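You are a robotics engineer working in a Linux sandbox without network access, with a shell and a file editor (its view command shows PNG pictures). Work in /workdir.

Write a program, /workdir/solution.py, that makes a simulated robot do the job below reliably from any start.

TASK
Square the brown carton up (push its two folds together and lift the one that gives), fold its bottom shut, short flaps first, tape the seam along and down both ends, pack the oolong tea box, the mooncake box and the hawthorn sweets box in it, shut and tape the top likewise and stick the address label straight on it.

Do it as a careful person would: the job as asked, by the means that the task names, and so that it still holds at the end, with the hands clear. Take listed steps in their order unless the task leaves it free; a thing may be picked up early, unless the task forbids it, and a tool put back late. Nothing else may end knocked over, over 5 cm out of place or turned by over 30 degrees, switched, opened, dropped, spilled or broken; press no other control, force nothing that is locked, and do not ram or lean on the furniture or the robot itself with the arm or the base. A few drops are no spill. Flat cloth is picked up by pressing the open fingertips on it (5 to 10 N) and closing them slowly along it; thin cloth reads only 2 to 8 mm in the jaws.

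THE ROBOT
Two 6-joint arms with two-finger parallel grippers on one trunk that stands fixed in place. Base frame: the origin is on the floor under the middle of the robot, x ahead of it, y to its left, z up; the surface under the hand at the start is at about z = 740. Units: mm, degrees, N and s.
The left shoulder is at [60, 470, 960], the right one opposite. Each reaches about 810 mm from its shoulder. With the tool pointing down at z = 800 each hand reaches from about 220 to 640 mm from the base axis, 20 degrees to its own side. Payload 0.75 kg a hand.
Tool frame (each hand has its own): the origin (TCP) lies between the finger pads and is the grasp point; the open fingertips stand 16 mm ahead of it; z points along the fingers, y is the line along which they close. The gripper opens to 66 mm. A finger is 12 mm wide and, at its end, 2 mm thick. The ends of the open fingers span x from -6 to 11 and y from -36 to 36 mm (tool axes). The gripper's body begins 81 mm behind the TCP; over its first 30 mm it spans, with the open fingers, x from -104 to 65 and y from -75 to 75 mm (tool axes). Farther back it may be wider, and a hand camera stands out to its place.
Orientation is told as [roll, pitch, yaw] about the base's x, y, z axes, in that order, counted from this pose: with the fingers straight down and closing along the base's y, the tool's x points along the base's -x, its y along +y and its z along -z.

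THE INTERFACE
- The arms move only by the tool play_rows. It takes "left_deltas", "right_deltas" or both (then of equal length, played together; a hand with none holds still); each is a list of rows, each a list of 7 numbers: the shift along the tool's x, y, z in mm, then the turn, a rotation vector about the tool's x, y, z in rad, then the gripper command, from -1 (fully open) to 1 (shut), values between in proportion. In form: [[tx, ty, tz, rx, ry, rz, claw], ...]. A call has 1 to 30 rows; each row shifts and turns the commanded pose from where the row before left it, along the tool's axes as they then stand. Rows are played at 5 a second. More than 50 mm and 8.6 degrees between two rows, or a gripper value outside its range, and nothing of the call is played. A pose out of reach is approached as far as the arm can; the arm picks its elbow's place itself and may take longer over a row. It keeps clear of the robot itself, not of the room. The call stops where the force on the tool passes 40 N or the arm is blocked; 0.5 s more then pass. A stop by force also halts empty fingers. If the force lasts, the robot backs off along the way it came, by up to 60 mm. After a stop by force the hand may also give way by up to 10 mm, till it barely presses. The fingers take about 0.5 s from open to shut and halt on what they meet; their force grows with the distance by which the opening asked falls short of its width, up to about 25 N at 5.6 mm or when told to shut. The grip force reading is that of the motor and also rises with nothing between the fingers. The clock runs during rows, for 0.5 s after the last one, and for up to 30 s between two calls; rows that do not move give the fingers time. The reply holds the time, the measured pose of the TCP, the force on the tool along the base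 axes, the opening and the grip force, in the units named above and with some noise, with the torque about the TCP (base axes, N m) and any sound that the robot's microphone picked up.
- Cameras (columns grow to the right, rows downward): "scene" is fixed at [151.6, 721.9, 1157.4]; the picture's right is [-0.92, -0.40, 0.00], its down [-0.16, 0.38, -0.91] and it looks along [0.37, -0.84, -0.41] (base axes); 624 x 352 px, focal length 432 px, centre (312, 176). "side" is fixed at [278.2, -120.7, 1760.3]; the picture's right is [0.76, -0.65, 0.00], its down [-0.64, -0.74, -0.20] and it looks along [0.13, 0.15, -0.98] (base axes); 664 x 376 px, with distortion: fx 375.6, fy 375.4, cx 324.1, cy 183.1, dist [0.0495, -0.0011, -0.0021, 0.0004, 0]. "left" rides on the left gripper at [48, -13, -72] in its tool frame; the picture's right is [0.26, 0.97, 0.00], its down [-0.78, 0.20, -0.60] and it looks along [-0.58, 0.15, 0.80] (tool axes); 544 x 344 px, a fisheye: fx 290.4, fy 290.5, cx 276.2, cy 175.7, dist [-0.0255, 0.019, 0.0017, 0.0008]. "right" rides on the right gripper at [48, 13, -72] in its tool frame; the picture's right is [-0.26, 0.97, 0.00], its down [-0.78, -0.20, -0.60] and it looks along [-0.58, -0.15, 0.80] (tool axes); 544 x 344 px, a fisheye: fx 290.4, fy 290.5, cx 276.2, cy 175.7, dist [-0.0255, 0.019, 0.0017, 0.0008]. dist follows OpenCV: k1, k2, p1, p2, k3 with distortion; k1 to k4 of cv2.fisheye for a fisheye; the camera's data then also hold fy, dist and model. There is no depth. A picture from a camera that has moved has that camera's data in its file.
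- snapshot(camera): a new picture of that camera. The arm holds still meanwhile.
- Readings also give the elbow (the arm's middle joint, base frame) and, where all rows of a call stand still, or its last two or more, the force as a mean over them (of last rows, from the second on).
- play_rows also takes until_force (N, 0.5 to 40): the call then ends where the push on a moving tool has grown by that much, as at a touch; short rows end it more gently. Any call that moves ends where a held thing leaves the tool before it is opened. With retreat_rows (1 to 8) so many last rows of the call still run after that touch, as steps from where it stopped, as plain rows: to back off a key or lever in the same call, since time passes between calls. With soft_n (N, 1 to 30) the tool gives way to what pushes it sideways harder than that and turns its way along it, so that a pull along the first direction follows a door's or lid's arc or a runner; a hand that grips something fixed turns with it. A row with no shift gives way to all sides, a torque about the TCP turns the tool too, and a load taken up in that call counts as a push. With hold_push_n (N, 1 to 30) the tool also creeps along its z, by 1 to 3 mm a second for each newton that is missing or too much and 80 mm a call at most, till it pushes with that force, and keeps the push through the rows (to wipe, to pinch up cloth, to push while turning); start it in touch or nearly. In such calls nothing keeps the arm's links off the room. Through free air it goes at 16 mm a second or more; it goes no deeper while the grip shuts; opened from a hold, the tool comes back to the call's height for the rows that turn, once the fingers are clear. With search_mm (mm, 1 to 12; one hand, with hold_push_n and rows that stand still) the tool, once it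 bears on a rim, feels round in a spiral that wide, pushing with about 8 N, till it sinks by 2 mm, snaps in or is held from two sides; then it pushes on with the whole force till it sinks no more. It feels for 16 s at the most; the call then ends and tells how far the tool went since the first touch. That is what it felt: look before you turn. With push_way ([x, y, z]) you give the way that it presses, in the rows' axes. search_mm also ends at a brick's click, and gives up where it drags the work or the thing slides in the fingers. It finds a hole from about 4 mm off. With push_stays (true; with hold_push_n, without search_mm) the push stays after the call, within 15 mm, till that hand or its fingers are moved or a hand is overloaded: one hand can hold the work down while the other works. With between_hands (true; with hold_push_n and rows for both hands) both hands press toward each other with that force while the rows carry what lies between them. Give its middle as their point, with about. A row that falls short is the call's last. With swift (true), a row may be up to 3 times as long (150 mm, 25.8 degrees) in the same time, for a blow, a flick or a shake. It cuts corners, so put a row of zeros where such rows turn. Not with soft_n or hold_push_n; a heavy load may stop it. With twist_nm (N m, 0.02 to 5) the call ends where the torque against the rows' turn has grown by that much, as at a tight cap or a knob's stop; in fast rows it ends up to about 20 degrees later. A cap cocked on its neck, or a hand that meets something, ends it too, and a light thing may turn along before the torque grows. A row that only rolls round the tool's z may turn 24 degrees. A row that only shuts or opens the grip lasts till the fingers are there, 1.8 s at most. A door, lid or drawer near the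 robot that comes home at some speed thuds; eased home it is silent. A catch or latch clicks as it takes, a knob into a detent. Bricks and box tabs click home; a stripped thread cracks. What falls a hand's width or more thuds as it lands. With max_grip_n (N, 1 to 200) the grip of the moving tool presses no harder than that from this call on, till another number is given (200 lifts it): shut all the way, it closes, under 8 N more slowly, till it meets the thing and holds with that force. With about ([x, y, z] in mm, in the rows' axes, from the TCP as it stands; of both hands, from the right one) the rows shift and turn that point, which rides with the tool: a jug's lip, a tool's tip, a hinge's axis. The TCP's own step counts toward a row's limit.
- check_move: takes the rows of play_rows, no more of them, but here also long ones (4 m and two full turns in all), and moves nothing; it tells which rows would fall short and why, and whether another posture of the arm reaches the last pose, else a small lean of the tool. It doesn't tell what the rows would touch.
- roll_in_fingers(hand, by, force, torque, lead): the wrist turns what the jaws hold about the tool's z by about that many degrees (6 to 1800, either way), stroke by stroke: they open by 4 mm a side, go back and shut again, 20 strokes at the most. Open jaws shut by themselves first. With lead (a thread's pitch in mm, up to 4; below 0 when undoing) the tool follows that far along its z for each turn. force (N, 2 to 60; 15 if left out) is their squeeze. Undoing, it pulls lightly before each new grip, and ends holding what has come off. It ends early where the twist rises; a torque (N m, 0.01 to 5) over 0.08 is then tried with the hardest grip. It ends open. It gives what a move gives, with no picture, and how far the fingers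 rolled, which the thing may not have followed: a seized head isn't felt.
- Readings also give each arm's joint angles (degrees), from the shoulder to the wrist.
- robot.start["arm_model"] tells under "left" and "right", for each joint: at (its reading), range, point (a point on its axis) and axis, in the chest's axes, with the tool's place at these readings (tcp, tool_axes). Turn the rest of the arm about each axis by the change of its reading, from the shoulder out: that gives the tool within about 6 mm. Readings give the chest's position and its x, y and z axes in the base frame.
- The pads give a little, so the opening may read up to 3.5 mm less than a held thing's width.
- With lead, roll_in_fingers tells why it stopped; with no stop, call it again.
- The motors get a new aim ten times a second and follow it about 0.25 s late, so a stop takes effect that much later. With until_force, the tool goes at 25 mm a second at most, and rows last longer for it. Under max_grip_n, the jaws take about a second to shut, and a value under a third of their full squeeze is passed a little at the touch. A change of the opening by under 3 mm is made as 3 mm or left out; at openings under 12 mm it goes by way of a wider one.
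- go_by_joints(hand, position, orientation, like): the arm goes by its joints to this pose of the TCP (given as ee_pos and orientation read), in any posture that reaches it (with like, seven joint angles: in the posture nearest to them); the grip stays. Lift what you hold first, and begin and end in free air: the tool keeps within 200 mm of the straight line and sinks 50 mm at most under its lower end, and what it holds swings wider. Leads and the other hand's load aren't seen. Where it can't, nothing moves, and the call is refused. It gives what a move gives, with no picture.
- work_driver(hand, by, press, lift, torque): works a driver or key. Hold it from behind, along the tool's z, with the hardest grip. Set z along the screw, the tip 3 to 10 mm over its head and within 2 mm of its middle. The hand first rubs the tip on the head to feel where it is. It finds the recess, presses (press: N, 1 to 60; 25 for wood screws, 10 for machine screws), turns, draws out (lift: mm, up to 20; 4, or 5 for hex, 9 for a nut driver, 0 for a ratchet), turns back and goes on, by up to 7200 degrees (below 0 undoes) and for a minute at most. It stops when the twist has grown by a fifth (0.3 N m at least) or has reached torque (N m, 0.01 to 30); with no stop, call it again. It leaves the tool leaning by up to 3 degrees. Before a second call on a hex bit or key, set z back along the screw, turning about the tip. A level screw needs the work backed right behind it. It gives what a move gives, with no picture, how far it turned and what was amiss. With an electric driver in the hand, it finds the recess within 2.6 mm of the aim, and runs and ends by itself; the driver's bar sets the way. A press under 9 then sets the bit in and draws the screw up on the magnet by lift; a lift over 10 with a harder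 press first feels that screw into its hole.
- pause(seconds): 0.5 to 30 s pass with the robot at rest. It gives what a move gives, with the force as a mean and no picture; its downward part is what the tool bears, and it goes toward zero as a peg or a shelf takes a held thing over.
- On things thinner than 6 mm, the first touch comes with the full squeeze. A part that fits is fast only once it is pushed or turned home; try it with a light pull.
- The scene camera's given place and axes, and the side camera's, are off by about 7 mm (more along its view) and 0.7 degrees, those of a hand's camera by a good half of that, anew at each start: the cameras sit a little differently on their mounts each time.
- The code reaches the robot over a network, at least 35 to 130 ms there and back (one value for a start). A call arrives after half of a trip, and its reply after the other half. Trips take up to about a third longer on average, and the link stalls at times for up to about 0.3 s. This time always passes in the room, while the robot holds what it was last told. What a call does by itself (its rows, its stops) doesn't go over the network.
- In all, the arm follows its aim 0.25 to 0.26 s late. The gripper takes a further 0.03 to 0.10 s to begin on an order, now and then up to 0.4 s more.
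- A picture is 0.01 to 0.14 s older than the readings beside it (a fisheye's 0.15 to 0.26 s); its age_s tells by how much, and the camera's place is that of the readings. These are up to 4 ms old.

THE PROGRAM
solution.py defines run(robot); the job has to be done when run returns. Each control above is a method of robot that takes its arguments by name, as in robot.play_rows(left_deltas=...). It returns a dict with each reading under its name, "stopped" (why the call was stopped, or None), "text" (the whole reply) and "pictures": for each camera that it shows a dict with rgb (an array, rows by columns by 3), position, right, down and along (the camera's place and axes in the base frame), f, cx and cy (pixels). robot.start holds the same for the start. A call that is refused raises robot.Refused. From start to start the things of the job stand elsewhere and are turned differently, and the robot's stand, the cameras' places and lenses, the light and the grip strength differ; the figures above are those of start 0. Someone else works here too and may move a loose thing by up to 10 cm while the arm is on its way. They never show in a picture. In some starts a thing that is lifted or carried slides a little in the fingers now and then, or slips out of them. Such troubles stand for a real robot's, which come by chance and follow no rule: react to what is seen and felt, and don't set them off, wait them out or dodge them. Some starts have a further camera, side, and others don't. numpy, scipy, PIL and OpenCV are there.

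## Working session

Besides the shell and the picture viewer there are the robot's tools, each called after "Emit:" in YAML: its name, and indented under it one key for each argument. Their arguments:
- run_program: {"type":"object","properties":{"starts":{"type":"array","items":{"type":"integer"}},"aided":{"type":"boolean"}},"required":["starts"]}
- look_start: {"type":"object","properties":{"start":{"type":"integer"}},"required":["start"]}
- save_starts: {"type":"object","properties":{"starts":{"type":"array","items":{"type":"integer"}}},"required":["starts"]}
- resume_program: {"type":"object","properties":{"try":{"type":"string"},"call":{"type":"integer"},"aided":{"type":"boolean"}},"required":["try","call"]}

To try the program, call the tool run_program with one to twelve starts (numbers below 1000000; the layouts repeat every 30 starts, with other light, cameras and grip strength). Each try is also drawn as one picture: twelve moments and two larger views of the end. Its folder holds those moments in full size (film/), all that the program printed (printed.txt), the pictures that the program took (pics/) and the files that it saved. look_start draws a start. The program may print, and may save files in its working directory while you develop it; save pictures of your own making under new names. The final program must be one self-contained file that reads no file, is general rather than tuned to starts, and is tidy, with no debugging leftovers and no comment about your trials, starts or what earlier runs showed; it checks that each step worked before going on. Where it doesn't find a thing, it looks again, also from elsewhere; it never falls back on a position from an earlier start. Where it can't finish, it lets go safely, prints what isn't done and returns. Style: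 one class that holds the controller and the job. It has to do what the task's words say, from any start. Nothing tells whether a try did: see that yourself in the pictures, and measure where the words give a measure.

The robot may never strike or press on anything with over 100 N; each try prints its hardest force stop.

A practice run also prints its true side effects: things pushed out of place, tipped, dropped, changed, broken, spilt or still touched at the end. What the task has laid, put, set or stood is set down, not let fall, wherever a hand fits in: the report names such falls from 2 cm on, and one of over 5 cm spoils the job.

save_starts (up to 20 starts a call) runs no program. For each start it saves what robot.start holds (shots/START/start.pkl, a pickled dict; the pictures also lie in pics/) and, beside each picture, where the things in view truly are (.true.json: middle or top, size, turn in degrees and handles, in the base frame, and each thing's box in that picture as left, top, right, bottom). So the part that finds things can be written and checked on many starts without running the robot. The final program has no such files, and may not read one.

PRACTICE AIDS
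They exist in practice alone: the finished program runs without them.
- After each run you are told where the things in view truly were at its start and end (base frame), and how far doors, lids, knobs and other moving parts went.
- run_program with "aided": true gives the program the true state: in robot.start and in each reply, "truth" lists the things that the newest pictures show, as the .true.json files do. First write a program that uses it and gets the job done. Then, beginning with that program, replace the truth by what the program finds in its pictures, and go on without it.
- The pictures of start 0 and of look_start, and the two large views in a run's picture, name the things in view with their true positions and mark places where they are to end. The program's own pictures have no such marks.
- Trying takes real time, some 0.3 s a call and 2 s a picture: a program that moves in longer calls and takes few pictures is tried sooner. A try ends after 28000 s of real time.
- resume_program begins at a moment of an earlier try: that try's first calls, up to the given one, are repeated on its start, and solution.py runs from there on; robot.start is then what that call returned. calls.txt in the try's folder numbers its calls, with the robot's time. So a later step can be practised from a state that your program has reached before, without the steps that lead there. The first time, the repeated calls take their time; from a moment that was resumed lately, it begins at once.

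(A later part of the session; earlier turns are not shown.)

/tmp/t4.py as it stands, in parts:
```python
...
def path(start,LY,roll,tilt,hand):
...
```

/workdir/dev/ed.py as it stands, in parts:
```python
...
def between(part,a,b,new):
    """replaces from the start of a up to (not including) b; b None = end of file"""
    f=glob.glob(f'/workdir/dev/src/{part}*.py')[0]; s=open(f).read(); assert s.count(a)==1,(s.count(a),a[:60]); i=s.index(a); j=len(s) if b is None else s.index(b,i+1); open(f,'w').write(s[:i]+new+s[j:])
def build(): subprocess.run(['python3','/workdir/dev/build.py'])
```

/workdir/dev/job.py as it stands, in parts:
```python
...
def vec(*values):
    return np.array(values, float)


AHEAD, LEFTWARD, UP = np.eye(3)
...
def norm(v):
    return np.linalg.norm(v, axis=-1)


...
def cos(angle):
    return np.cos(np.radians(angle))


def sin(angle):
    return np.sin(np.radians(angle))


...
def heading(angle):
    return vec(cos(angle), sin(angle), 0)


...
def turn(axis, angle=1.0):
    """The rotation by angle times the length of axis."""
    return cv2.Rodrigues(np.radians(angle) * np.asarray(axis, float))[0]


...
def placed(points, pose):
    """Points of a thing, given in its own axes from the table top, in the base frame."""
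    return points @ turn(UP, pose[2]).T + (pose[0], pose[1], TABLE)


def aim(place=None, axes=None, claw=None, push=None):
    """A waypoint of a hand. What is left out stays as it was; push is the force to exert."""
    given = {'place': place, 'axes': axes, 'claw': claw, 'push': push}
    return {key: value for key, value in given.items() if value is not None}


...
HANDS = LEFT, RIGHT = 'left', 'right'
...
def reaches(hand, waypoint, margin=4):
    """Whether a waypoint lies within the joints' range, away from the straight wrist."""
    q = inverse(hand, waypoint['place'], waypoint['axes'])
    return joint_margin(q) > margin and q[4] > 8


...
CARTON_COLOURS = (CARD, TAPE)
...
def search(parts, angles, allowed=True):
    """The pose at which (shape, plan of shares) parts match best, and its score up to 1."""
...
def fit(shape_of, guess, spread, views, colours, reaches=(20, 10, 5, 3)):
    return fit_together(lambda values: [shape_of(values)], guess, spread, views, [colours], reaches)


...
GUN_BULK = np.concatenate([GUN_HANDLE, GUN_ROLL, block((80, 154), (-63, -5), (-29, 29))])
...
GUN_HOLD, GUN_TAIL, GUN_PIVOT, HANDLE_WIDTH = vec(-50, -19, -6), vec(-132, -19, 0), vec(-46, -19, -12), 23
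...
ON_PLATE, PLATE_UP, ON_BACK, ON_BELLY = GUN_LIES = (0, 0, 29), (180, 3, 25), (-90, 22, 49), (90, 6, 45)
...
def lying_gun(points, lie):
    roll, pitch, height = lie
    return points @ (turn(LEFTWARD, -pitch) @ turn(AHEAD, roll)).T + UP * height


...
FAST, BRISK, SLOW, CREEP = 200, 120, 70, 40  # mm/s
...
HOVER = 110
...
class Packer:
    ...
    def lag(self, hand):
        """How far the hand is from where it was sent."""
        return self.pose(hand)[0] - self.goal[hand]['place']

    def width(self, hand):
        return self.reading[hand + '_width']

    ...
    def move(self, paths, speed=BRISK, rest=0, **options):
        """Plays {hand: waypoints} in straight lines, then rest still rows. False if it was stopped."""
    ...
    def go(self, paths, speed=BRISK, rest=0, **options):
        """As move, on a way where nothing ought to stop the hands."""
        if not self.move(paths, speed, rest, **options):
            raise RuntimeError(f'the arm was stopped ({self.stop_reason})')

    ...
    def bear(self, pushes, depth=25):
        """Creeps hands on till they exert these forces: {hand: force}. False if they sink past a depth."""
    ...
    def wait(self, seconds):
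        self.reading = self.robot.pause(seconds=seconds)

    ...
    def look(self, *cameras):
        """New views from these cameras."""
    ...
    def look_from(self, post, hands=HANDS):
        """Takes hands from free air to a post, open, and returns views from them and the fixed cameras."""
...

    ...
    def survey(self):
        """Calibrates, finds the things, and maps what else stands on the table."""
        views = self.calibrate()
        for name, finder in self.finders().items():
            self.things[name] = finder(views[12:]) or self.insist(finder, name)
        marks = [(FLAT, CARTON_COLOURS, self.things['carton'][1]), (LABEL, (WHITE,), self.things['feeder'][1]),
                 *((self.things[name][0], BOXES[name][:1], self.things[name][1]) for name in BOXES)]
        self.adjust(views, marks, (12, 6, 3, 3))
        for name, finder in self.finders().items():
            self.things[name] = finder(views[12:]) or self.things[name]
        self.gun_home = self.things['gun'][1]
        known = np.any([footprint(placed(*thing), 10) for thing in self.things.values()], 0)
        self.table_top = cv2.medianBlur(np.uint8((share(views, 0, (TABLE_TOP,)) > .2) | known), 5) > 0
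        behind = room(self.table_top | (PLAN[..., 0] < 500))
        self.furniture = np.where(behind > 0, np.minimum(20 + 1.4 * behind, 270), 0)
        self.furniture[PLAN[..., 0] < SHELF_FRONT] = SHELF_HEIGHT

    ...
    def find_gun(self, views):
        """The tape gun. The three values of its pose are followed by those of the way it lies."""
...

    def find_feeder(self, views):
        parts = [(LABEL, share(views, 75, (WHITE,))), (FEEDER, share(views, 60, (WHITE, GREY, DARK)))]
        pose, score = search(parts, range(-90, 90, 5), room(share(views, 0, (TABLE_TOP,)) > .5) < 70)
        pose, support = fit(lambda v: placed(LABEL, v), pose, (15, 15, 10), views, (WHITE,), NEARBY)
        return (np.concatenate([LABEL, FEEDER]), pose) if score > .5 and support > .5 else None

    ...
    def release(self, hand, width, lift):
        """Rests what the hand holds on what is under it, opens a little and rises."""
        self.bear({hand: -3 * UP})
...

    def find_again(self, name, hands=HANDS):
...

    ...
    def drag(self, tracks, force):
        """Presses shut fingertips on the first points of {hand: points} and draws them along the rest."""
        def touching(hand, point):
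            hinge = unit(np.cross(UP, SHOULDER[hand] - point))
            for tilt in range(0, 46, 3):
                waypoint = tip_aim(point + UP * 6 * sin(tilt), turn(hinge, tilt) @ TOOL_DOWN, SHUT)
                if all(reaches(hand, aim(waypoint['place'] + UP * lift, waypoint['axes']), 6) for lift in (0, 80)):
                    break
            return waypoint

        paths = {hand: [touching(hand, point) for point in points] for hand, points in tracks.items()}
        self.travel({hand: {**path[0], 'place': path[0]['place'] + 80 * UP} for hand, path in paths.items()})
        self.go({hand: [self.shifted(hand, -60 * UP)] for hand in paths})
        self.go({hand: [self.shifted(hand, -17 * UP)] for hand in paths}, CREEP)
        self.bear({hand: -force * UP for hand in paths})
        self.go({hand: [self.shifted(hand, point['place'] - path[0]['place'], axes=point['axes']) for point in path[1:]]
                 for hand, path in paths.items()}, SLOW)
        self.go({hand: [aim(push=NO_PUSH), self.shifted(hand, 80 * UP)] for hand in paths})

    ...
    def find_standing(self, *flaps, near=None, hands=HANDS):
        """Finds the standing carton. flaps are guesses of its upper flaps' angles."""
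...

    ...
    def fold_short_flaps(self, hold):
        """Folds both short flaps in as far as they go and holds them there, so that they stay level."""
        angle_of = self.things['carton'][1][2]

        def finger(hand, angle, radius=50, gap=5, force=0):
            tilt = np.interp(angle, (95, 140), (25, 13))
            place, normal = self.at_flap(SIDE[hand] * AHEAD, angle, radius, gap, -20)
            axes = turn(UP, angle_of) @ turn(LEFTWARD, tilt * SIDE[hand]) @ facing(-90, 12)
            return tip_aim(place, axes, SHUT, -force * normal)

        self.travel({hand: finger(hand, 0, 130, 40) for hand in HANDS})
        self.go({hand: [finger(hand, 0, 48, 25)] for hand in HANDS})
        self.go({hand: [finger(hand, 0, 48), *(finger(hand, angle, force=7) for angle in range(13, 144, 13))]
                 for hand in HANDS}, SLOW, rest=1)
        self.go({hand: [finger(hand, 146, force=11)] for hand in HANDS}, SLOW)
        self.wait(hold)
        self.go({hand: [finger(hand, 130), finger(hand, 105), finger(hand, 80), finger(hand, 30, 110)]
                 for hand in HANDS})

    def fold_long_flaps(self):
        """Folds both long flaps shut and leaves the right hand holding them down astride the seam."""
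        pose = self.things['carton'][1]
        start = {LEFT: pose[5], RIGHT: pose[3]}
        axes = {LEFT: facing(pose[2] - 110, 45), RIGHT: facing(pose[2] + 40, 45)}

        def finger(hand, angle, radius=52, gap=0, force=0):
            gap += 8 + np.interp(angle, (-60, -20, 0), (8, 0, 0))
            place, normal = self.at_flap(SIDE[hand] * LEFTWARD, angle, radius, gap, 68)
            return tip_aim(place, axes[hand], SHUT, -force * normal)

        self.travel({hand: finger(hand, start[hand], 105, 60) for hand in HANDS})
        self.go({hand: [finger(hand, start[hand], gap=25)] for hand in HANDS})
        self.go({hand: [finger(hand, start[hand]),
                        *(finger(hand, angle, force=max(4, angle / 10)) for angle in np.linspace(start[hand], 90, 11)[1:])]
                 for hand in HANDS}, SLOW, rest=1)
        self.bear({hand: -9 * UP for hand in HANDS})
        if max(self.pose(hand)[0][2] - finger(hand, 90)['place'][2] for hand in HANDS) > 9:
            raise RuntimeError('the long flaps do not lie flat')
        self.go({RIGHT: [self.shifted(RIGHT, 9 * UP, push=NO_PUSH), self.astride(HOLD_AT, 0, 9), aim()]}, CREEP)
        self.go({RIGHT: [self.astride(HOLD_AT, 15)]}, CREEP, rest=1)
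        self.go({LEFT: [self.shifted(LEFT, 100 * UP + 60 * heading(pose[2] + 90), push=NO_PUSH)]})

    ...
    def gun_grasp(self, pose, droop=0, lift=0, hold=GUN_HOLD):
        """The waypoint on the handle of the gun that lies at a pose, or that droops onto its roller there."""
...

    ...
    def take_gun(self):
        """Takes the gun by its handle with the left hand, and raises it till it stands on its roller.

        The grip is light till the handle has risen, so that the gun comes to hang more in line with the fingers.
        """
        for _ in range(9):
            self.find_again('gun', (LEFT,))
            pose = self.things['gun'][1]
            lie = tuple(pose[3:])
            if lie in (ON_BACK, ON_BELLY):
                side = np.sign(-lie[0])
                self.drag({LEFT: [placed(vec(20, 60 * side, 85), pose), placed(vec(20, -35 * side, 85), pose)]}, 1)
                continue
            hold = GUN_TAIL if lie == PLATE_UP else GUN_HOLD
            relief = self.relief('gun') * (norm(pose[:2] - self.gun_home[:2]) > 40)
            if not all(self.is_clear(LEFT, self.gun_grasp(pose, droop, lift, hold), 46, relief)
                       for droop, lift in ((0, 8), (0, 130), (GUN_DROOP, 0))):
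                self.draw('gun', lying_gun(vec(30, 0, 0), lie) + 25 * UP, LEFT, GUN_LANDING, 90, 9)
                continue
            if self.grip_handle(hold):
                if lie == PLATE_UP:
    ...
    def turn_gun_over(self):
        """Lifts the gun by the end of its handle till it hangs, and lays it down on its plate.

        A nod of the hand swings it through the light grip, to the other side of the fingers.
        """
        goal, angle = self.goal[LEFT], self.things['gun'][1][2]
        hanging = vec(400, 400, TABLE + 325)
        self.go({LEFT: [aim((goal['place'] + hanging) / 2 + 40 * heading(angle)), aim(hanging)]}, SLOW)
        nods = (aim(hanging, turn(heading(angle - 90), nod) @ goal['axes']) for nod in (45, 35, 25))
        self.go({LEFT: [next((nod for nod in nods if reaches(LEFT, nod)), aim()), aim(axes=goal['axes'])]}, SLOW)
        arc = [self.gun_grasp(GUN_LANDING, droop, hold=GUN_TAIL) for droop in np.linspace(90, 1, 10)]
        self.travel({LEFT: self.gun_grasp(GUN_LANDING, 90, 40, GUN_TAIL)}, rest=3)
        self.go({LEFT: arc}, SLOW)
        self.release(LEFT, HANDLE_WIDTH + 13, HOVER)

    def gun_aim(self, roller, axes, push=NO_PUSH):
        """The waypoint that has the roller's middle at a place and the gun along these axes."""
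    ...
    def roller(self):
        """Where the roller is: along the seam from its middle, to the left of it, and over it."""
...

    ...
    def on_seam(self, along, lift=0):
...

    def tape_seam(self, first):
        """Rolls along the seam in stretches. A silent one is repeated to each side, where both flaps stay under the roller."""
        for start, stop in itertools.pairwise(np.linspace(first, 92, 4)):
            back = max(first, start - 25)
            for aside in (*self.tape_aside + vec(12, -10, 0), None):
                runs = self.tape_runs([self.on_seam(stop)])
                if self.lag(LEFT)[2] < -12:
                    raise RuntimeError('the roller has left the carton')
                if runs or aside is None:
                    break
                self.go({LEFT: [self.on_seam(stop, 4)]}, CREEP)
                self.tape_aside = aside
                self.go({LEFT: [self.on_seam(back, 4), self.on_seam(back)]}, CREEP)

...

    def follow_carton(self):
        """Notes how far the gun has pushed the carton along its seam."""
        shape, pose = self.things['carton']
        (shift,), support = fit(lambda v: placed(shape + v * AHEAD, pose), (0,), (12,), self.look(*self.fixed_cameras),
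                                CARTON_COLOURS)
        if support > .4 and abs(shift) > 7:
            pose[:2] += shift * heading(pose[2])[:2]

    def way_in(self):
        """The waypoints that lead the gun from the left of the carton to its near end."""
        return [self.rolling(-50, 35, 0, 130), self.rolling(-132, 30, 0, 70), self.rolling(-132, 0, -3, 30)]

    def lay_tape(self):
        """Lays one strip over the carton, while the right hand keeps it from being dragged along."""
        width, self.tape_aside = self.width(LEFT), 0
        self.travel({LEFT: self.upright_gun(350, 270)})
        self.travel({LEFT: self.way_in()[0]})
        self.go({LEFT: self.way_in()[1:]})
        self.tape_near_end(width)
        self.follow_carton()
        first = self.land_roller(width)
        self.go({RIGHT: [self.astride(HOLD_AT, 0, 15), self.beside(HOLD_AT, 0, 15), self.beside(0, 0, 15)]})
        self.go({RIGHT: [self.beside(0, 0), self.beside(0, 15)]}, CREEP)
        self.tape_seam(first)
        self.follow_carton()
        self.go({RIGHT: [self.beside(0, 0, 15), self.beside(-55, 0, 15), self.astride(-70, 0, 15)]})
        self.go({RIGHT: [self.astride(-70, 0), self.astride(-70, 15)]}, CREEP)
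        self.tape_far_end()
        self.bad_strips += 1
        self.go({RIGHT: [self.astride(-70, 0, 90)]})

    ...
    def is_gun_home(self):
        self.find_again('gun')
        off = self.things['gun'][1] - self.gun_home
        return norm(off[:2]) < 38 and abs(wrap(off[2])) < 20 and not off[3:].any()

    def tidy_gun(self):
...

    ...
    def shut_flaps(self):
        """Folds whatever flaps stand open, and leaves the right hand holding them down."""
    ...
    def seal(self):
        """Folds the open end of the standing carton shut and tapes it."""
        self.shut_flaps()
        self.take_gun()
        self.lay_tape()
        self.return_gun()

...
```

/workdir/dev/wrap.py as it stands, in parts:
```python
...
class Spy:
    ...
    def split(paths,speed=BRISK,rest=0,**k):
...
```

```bash
cd /workdir; cp solution.py /tmp/sol_123.py; head -c 600 runs/123_start50/calls.txt; echo; for s in 50 54 49 52; do echo "== $s"; ls runs/123_start$s/pics/*.png | sed 's/.*\///; s/_/ /; s/.png//' | awk '{printf "%s%s ",$1,substr($2,1,2)}' | cut -c1-2500; echo; done
```

```text
1 0.8 s go_by_joints
2 1.6 s go_by_joints
3 5.5 s play_rows
4 5.6 s snapshot
5 5.8 s snapshot
6 5.9 s snapshot
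7 6.1 s snapshot
8 8.8 s play_rows
9 8.9 s snapshot
10 9.0 s snapshot
11 12.9 s play_rows
12 13.0 s snapshot
13 13.1 s snapshot
14 16.0 s play_rows
15 16.1 s snapshot
16 16.2 s snapshot
17 22.5 s play_rows
18 22.6 s snapshot
19 22.8 s snapshot
20 25.8 s play_rows
21 25.9 s snapshot
22 26.1 s snapshot
23 29.9 s play_rows
24 30.0 s snapshot
25 30.2 s snapshot
26 36.1 s play_rows
27 36.2 s snapshot
28 36.3 s snapshot
29 36.4 s snapshot
30 36.6 s snapshot
31 40.1 s play_rows
32 40.2 s sna
== 50
000le 000ri 000sc 000si 005le 006ri 007sc 008si 010le 011ri 014le 015ri 017le 018ri 021le 022ri 024le 025ri 028le 029ri 032le 033ri 034sc 035si 037le 038ri 039sc 040si 043ri 060le 061ri 062sc 063si 076le 077ri 078sc 079si 081le 082ri 083sc 084si 106le 107ri 108sc 109si 121le 122ri 123sc 124si 134le 135ri 136sc 137si 147le 148ri 149sc 150si 160le 161sc 162si 164le 165sc 166si 168le 190le 191ri 192sc 193si 203le 204sc 205si 207le 208sc 209si 211le 214le 215sc 216si 218le 221le 222sc 223si 225le 228le 229sc 230si 232le 235le 236sc 237si 239le 242le 243sc 244si 246le 249le 250sc 251si 253le 256le 257sc 258si 260le 263le 264sc 265si 267le 280le 281ri 282sc 283si 292le 293sc 294si 296le 297sc 298si 300le 303le 304sc 305si 307le 310le 311sc 312si 314le 317le 318sc 319si 321le 324le 325sc 326si 328le 331le 332sc 333si 335le 338le 339sc 340si 342le 345le 346sc 347si 349le 352le 353sc 354si 356le 368le 369ri 370sc 371si 380le 381sc 382si 384le 385sc 386si 388le 391le 392sc 393si 395le 398le 399sc 400si 402le 405le 406sc 407si 409le 412le 413sc 414si 416le 419le 420sc 421si 423le 426le 427sc 428si 430le 433le 434sc 435si 437le 440le 441sc 442si 444le 456le 457ri 458sc 459si 469le 470sc 471si 473le 474sc 475si 477le 480le 481sc 482si 484le 487le 488sc 489si 491le 494le 495sc 496si 498le 501le 502sc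 503si 505le 508le 509sc 510si 512le 515le 516sc 517si 519le 522le 523sc 524si 526le 529le 530sc 531si 533le 545le 546ri 547sc 548si 557le 558sc 559si 561le 562sc 563si 565le 568le 569sc 570si 572le 575le 576sc 577si 579le 582le 583sc 584si 586le 587sc 588si 590le 591sc 592si 594le 595sc 596si 598le 599sc 600si 602le 603sc 604si 612le 613sc 614si 622le 623sc 624si 632le 633sc 634si 642le 643sc 644si 646le 663sc 664si 676sc 677si 701le 702ri 703sc 704si 706le 707ri 708sc 709si 711le 712ri 713sc 714si 716le 717ri 718sc 719si 721le 722ri 723sc 724si 726le 727ri 728sc 729si 

== 54
000le 000ri 000sc 000si 005le 006ri 007sc 008si 010le 011ri 014le 015ri 017le 018ri 021le 022ri 024le 025ri 028le 029ri 032le 033ri 034sc 035si 037le 038ri 039sc 040si 043ri 060ri 071le 072ri 073sc 074si 076ri 093le 094ri 095sc 096si 108le 109ri 110sc 111si 113le 114ri 115sc 116si 128le 129ri 130sc 131si 133le 134ri 135sc 136si 158le 159ri 160sc 161si 172le 173ri 174sc 175si 185le 186ri 187sc 188si 197le 198ri 199sc 200si 210le 211sc 212si 214le 215sc 216si 218le 244le 245ri 246sc 247si 256le 257sc 258si 260le 261sc 262si 286le 287sc 288si 301le 302sc 303si 311le 312sc 313si 321le 322sc 323si 343le 344ri 345sc 346si 355le 356sc 357si 368le 369ri 370sc 371si 380le 381sc 382si 384le 385sc 386si 394le 395sc 396si 404le 405sc 406si 414le 415sc 416si 424le 425sc 426si 434le 435sc 436si 444le 445sc 446si 454le 455sc 456si 464le 465sc 466si 483le 484ri 485sc 486si 495le 496sc 497si 499le 500sc 501si 512le 513ri 514sc 515si 524le 525sc 526si 528le 529sc 530si 541le 542ri 543sc 544si 

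== 49
000le 000ri 000sc 000si 005le 006ri 007sc 008si 010le 011ri 014le 015ri 017le 018ri 021le 022ri 024le 025ri 028le 029ri 032le 033ri 034sc 035si 037le 038ri 039sc 040si 043ri 064ri 085le 086ri 087sc 088si 100le 101ri 102sc 103si 105le 106ri 107sc 108si 121le 122ri 123sc 124si 126le 127ri 128sc 129si 149le 150ri 151sc 152si 164le 165ri 166sc 167si 177le 178ri 179sc 180si 189le 190ri 191sc 192si 202le 203sc 204si 206le 207sc 208si 210le 229sc 230si 240sc 241si 265le 266ri 267sc 268si 270le 271ri 272sc 273si 275le 276ri 277sc 278si 280le 281ri 282sc 283si 304le 305ri 306sc 307si 316le 317ri 318sc 319si 326le 327ri 328sc 329si 331le 332ri 333sc 334si 343le 344ri 345sc 346si 348ri 367le 368ri 369sc 370si 372le 373ri 374sc 375si 377le 378ri 379sc 380si 382ri 400le 401ri 402sc 403si 405le 406ri 407sc 408si 410le 411ri 412sc 413si 415ri 435le 436ri 437sc 438si 440le 441ri 442sc 443si 452le 453ri 454sc 455si 464le 465ri 466sc 467si 483le 484ri 485sc 486si 495le 496ri 497sc 498si 514le 515ri 516sc 517si 526le 527ri 528sc 529si 545le 546ri 547sc 548si 557le 558ri 559sc 560si 576le 577ri 578sc 579si 588le 589ri 590sc 591si 607le 608ri 609sc 610si 619le 620ri 621sc 622si 638le 639ri 640sc 641si 

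== 52
000le 000ri 000sc 000si 005le 006ri 007sc 008si 010le 011ri 014le 015ri 017le 018ri 021le 022ri 024le 025ri 028le 029ri 032le 033ri 034sc 035si 037le 038ri 039sc 040si 043ri 062le 063ri 064sc 065si 079le 080ri 081sc 082si 084le 085ri 086sc 087si 1000le 1001ri 1002sc 1003si 111le 112ri 113sc 114si 126le 127ri 128sc 129si 139le 140ri 141sc 142si 152le 153ri 154sc 155si 165le 166sc 167si 169le 170sc 171si 173le 203sc 204si 237le 238ri 239sc 240si 242le 243ri 244sc 245si 247le 248ri 249sc 250si 252le 253ri 254sc 255si 257le 258ri 259sc 260si 262le 263ri 264sc 265si 270le 271sc 272si 274le 275sc 276si 278le 297sc 298si 307sc 308si 332le 333ri 334sc 335si 337le 338ri 339sc 340si 342le 343ri 344sc 345si 347le 348ri 349sc 350si 370le 371ri 372sc 373si 382le 383ri 384sc 385si 392le 393ri 394sc 395si 397le 398ri 399sc 400si 409le 410ri 411sc 412si 414ri 435le 436ri 437sc 438si 440le 441ri 442sc 443si 445le 446ri 447sc 448si 450ri 467le 468ri 469sc 470si 472le 473ri 474sc 475si 477le 478ri 479sc 480si 482ri 500le 501ri 502sc 503si 505le 506ri 507sc 508si 517le 518ri 519sc 520si 528le 529ri 530sc 531si 540le 541sc 542si 544le 545sc 546si 548le 565sc 566si 575sc 576si 619le 620ri 621sc 622si 624le 625ri 626sc 627si 629le 630ri 631sc 632si 634le 635ri 636sc 637si 639le 640ri 641sc 642si 644le 645ri 646sc 647si 652le 653sc 654si 656le 657sc 658si 660le 692sc 693si 743le 744ri 745sc 746si 748le 749ri 750sc 751si 753le 754ri 755sc 756si 758le 759ri 760sc 761si 763le 764ri 765sc 766si 768le 769ri 770sc 771si 776le 777sc 778si 780le 781sc 782si 784le 815sc 816si 852le 853ri 854sc 855si 857le 858ri 859sc 860si 862le 863ri 864sc 865si 867le 868ri 869sc 870si 872le 873ri 874sc 875si 877le 878ri 879sc 880si 885le 886sc 887si 889le 890sc 891si 893le 910sc 911si 920sc 921si 941le 942ri 943sc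 944si 946le 947ri 948sc 949si 951le 952ri 953sc 954si 958ri 965le 966sc 967si 985le 986ri 987sc 988si 990le 991ri 992sc 993si 995le 996ri 997sc 998si 
```

View /workdir/runs/123_start50/film.png

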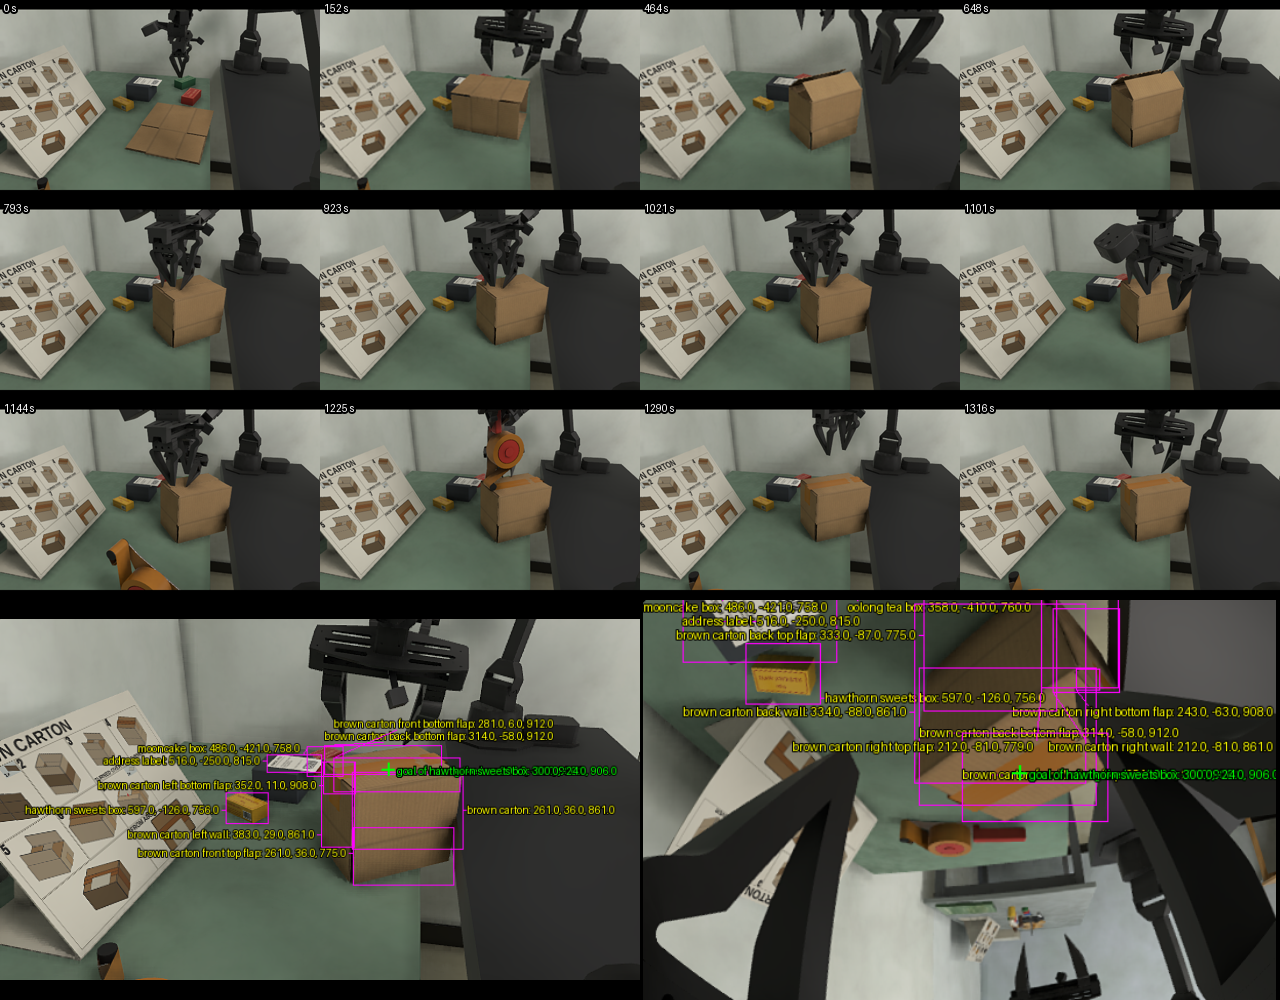

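View /workdir/runs/123_start54/film.png

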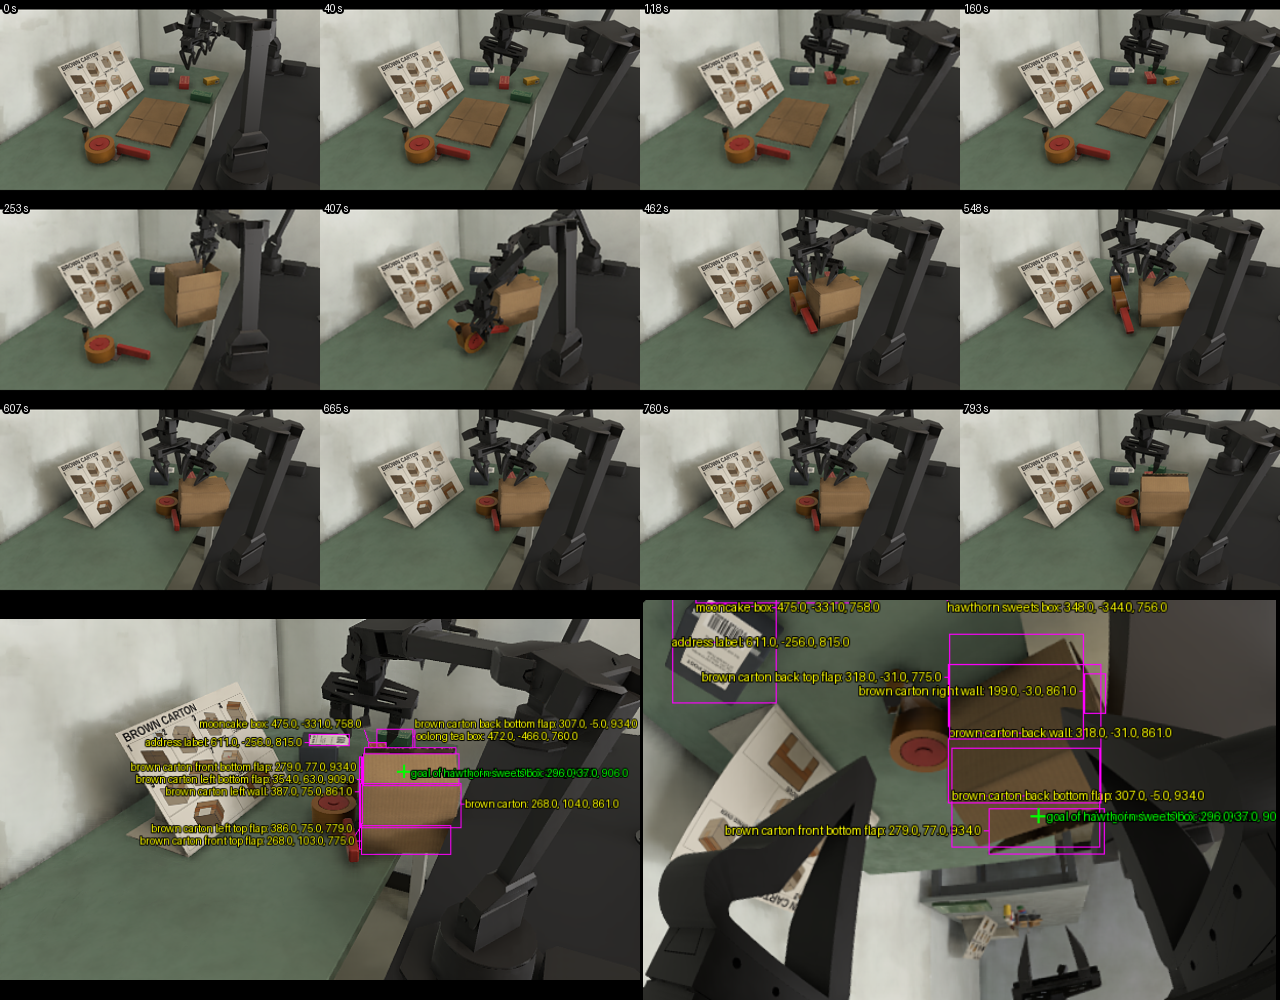

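View /workdir/runs/123_start49/film.png

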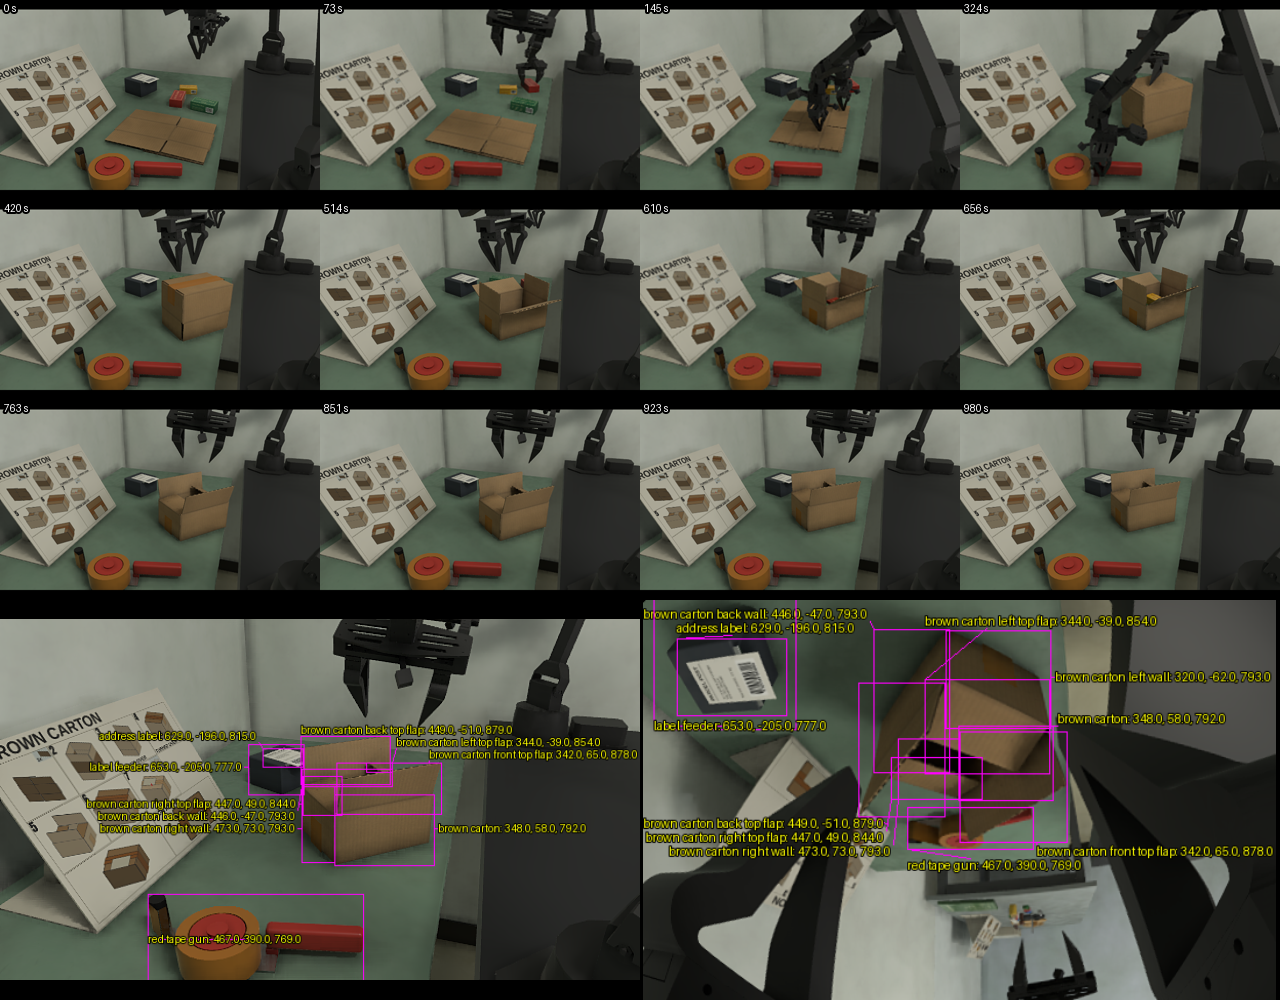

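```bash
cd /workdir; cat > /tmp/m.py <<'E'
import sys,cv2,glob,numpy as np
out=sys.argv[1]; ims=[]
for a in sys.argv[2:]:
    s,n=a.split(':'); r=s if '_' in s else '123_start'+s
    f=glob.glob('/workdir/runs/%s/pics/%s_*.png'%(r,n))[0]; im=cv2.resize(cv2.imread(f),(440,264),interpolation=cv2.INTER_AREA); im=cv2.convertScaleAbs(im,alpha=1.3); cv2.putText(im,a,(4,14),0,.5,(255,255,255)); ims.append(im)
ims+=[ims[0]*0]*(-len(ims)%3); cv2.imwrite(out,np.vstack([np.hstack(ims[i:i+3]) for i in range(0,len(ims),3)]))
E
python3 /tmp/m.py v/a.png 50:164 50:166 50:168 50:207 50:209 50:211 49:438 49:441 49:435 54:260 54:262 54:286 54:384 54:386 54:464; sed -n 165,190p runs/123_start50/calls.txt | tr '\n' ';'; echo; sed -n 208,232p runs/123_start54/calls.txt | tr '\n' ';'
```

```text
165 294.7 s snapshot;166 294.9 s snapshot;167 299.2 s play_rows;168 300.4 s play_rows;169 303.9 s play_rows;170 304.9 s play_rows;171 306.9 s play_rows;172 308.7 s play_rows;173 310.3 s play_rows;174 312.3 s play_rows;175 312.4 s snapshot;176 312.5 s snapshot;177 312.7 s snapshot;178 316.3 s play_rows;179 316.4 s snapshot;180 316.6 s snapshot;181 316.8 s snapshot;182 324.4 s play_rows;183 324.5 s snapshot;184 326.6 s play_rows;185 331.8 s play_rows;186 331.9 s snapshot;187 332.0 s snapshot;188 332.2 s snapshot;189 339.9 s play_rows;190 339.9 s snapshot;
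208 353.2 s play_rows;209 356.0 s play_rows;210 356.7 s go_by_joints;211 357.5 s go_by_joints;212 360.7 s play_rows;213 361.9 s play_rows;214 363.1 s play_rows;215 363.1 s snapshot;216 363.3 s snapshot;217 363.4 s snapshot;218 363.5 s snapshot;219 367.9 s play_rows;220 369.1 s play_rows;221 372.8 s play_rows;222 373.8 s play_rows;223 375.7 s play_rows;224 377.5 s play_rows;225 379.1 s play_rows;226 381.2 s play_rows;227 381.3 s snapshot;228 381.4 s snapshot;229 381.5 s snapshot;230 385.4 s play_rows;231 385.4 s snapshot;232 385.6 s snapshot;
```

View /workdir/v/a.png

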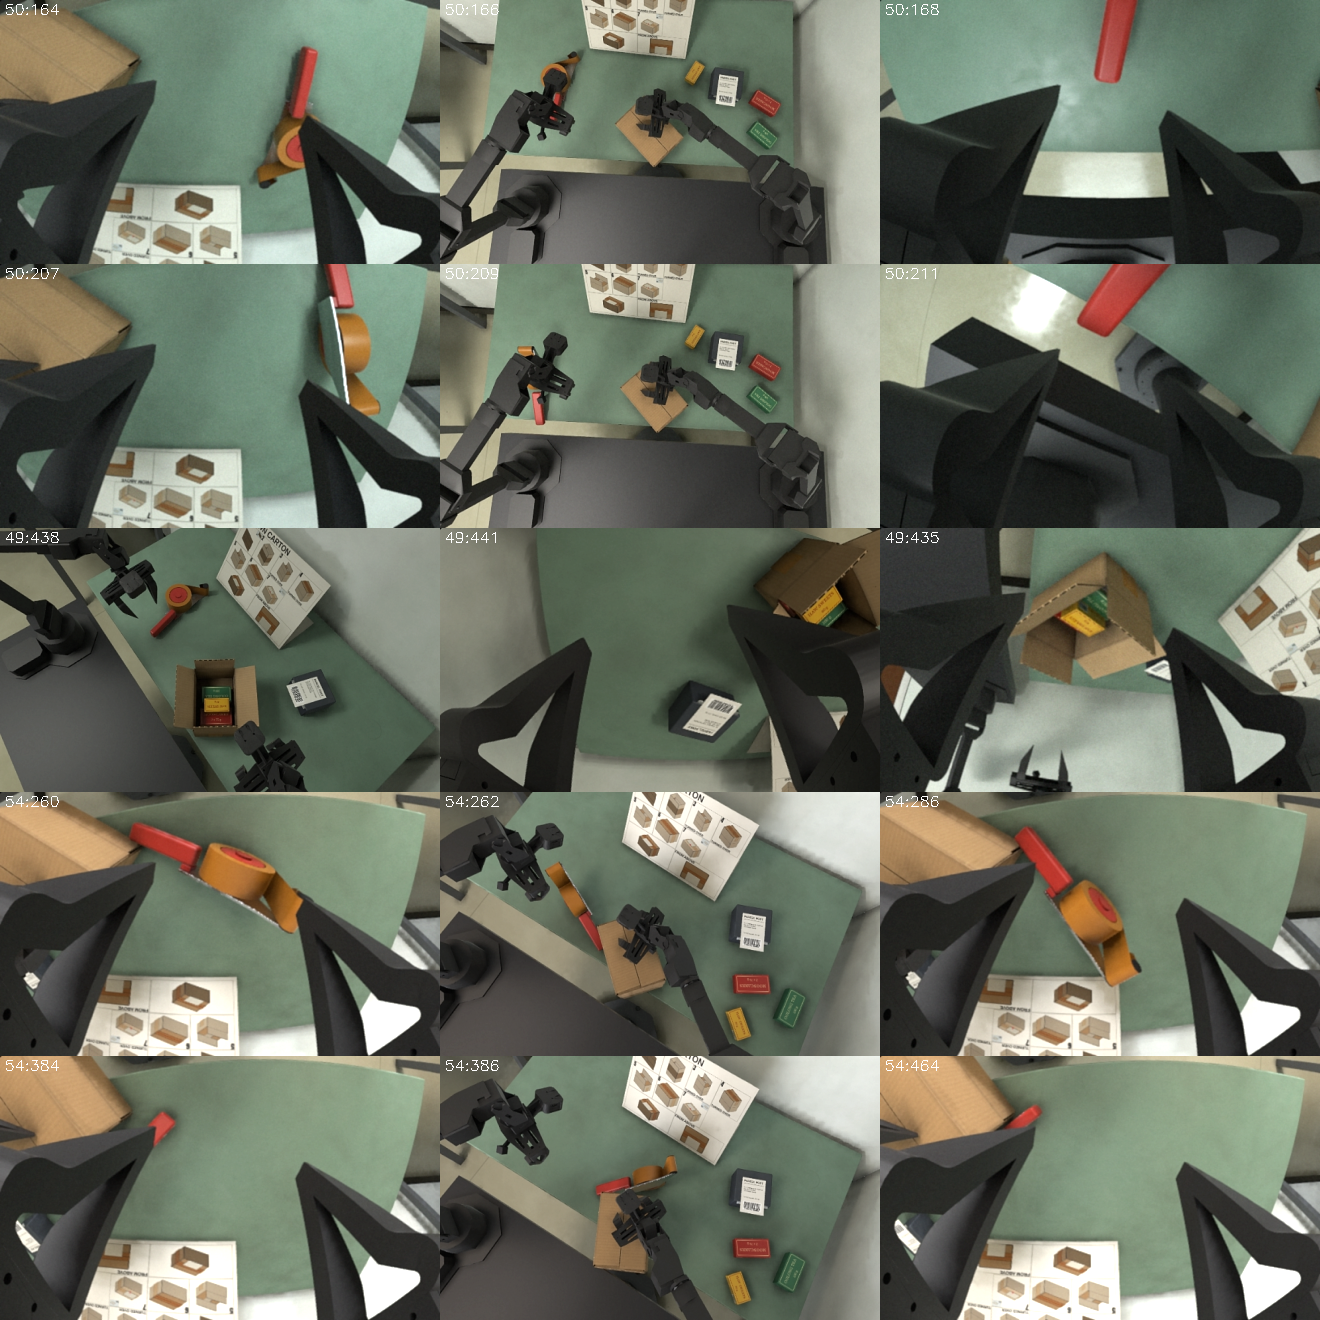

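```bash
cd /workdir; python3 - <<'E'
import re,glob,numpy as np
for d in sorted(glob.glob('/workdir/runs/114_*')+glob.glob('/workdir/runs/119_*')):
    t=open(d+'/printed.txt').read(); o=[]
    for n in('oolong tea box','mooncake box','hawthorn sweets box'):
        m=re.search(r'pack the %s\n(?:\s+T (\d+) (-?\d+) \d+ y(-?\d+).*\n)?\s+T %s \[(.*?)\]'%(n,n),t)
        if not m: continue
        f=re.findall(r'fit find_carton \[(.*?)\]',t[:m.start()])[-1]; x,y,a=map(float,f.split()[:3]); b=np.array(eval(m[4])); h=np.array([np.cos(np.radians(a)),np.sin(np.radians(a))])
        o.append('%s fit %.0f %s'%(n[:4],(b[:2]-(x,y))@h,'true %.0f'%((b[:2]-(int(m[1]),int(m[2])))@h) if m[1] else ''))
    print(d[-11:],o)
E
cat > /tmp/e.py <<'E'
import sys; sys.path.insert(0,'dev'); from ed import *
between('60_tape','    def follow_carton','    def way_in','''    def seen_along(self):
        """How much further along its seam the fixed cameras see the carton than it is thought to be."""
        shape, pose = self.things['carton']
        seen, support = fit(lambda v: placed(shape, v), pose[:3], (12, 12, 3), self.look(*self.fixed_cameras), CARTON_COLOURS)
        return (seen - pose[:3]) @ heading(pose[2]) if support > .4 else np.nan

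    def follow_carton(self, untouched):
        """Notes how far the gun has pushed the carton since it was seen untouched."""
        pose, pushed = self.things['carton'][1], self.seen_along() - untouched
        if pushed > 10:
            pose[:2] += (pushed - 3) * heading(pose[2])[:2]

''')
rep('60_tape','''        width, self.tape_aside = self.width(LEFT), 0
''','''        width, untouched, self.tape_aside = self.width(LEFT), self.seen_along(), 0
''')
rep('60_tape','''        self.follow_carton()
        first''','''        self.follow_carton(untouched)
        first''')
rep('60_tape','''        self.follow_carton()
        self.go({RIGHT''','''        self.follow_carton(untouched)
        self.go({RIGHT''')
rep('60_tape','''                if self.lag(LEFT)[2] < -12:
                    raise RuntimeError('the roller has left the carton')
''','''                if self.lag(LEFT)[2] < -12:
                    if self.roller()[0] < 65:
                        raise RuntimeError('the roller has left the carton')
                    return self.go({LEFT: [self.on_seam(stop + 8, 4), self.on_seam(stop - 15, 4), self.on_seam(stop - 15)]}, CREEP)
''')
rep('40_table','''    def find_feeder(self, views):''','''    def locate_gun(self, hands=HANDS):
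        """Finds the gun again. Unless it lies on its plate where it was, views from all posts decide."""
        before, views = self.things['gun'][1], []
        for post in [OVERVIEW, *ELSEWHERE[::-1]]:
            views += self.look_from(post, hands)
            found = self.find_gun(views)
            if found and tuple(found[1][3:]) == ON_PLATE and norm(found[1][:2] - before[:2]) < 25:
                break
        if not found:
            raise RuntimeError('the gun is not to be seen')
        self.things['gun'] = found
        return found[1]

    def find_feeder(self, views):''')
rep('40_table',"self.gun_home = self.things['gun'][1]","self.gun_home = self.locate_gun().copy()")
rep('40_table','''        self.bear({hand: -force * UP for hand in paths})
''','''        if force:
            self.bear({hand: -force * UP for hand in paths})
''')
rep('40_table','"""Presses shut fingertips on the first points of {hand: points} and draws them along the rest."""','"""Presses shut fingertips on the first points of {hand: points}, if with a force, and draws them along the rest."""')
rep('60_tape','''            self.find_again('gun', (LEFT,))
            pose = self.things['gun'][1]
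''','''            pose = self.locate_gun((LEFT,))
''')
rep('60_tape','''                side = np.sign(-lie[0])
                self.drag({LEFT: [placed(vec(20, 60 * side, 85), pose), placed(vec(20, -35 * side, 85), pose)]}, 1)
''','''                self.drag({LEFT: [placed(vec(35, aside * np.sign(lie[0]), 85), pose) for aside in (-55, 30)]}, 0)
''')
rep('60_tape','''        self.find_again('gun')
        off = self.things['gun'][1] - self.gun_home
''','''        off = self.locate_gun() - self.gun_home
''')
rep('60_tape','''        self.release(LEFT, HANDLE_WIDTH + 13, HOVER)

    def is_gun_home''','''        self.things['gun'] = lying_gun(GUN_BULK, ON_PLATE), self.gun_home.copy()
        self.release(LEFT, HANDLE_WIDTH + 13, HOVER)

    def is_gun_home''')
between('60_tape',"        goal, angle = self.goal[LEFT], self.things['gun'][1][2]","        arc = [","""        angle = self.things['gun'][1][2]
        hanging, axes = self.gun_grasp(vec(*(400, 400) + 132 * heading(angle)[:2], angle, *PLATE_UP), 0, 305, GUN_TAIL).values()
        self.go({LEFT: [aim((self.goal[LEFT]['place'] + hanging) / 2 + 40 * heading(angle), axes), aim(hanging)]}, SLOW)
        nods = (aim(hanging, turn(heading(angle - 90), nod) @ axes) for nod in (45, 35, 25))
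        self.go({LEFT: [next((nod for nod in nods if reaches(LEFT, nod)), aim()), aim(axes=axes)]}, SLOW)
""")
rep('60_tape','''        self.shut_flaps()
        self.take_gun()
''','''        if self.attempt:
            self.tidy_gun()
            self.find_standing()
        self.shut_flaps()
        self.take_gun()
''')
between('50_carton',"        self.go({hand: [finger(hand, 0, 48), *(finger(hand, angle, force=7)","    def fold_long_flaps",'''        self.go({hand: [finger(hand, 0, 48), *(finger(hand, angle, force=7) for angle in range(13, 105, 13))]
                 for hand in HANDS}, SLOW)
        way_back = [105, 80]
        if self.move({hand: [*(finger(hand, angle, force=7) for angle in (117, 130, 143)), finger(hand, 146, force=11)]
                      for hand in HANDS}, SLOW, rest=1):
            way_back.insert(0, 130)
        else:
            self.go({hand: [finger(hand, 110, force=11)] for hand in HANDS}, CREEP)
        self.wait(hold)
        self.go({hand: [*(finger(hand, angle) for angle in way_back), finger(hand, 30, 110)] for hand in HANDS})

''')
rep('50_carton','"""Folds both short flaps in as far as they go and holds them there, so that they stay level."""','"""Folds both short flaps in as far as they or the contents allow and holds them there, so that they stay level."""')
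build()
E
python3 /tmp/e.py; grep -n "def aim" -A6 dev/job.py; grep -n "self.packed" dev/job.py
```

```text
/114_start0 ['oolo fit 33 true 30', 'moon fit -39 true -41', 'hawt fit -8 true -11']
114_start10 ['oolo fit 35 true 35', 'moon fit -39 true -39', 'hawt fit -10 true -11']
/114_start2 ['oolo fit 39 true 36', 'moon fit -35 true -38', 'hawt fit -1 true -4']
/114_start3 ['oolo fit 30 true 35', 'moon fit -46 true -43', 'hawt fit -14 true -10']
/114_start5 []
/114_start6 ['oolo fit 41 true 39', 'moon fit -35 true -37', 'hawt fit 1 true -1']
/114_start8 ['oolo fit 28 true 31', 'moon fit -40 true -39', 'hawt fit -13 true -11']
/114_start9 ['oolo fit 24 true 30', 'moon fit -46 true -41', 'hawt fit -18 true -12']
/119_start1 ['oolo fit 28 true 35', 'moon fit -48 true -42', 'hawt fit -13 true -6']
119_start11 []
119_start12 []
119_start14 ['oolo fit 24 true 28', 'moon fit -44 true -40', 'hawt fit -13 true -9']
119_start15 ['oolo fit 34 true 38', 'moon fit -41 true -37', 'hawt fit -5 true -0']
119_start16 ['oolo fit 25 true 33', 'moon fit -49 true -41', 'hawt fit -14 true -6']
119_start18 []
119_start25 ['oolo fit 27 true 29', 'moon fit -39 true -37', 'hawt fit -9 true -7']
119_start26 ['oolo fit 34 true 36', 'moon fit -42 true -41', 'hawt fit -10 true -9']
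/119_start4 []
78:def aim(place=None, axes=None, claw=None, push=None):
79-    """A waypoint of a hand. What is left out stays as it was; push is the force to exert."""
80-    given = {'place': place, 'axes': axes, 'claw': claw, 'push': push}
81-    return {key: value for key, value in given.items() if value is not None}
82-
83-
84-def tip_aim(place, axes, claw=None, push=None, corner=0):
598:        self.things, self.packed = {}, {}
1833:            along = np.clip(np.mean([spot[0] for spot in self.packed.values()]), -8, 8)
1866:            self.packed[name] = place
```

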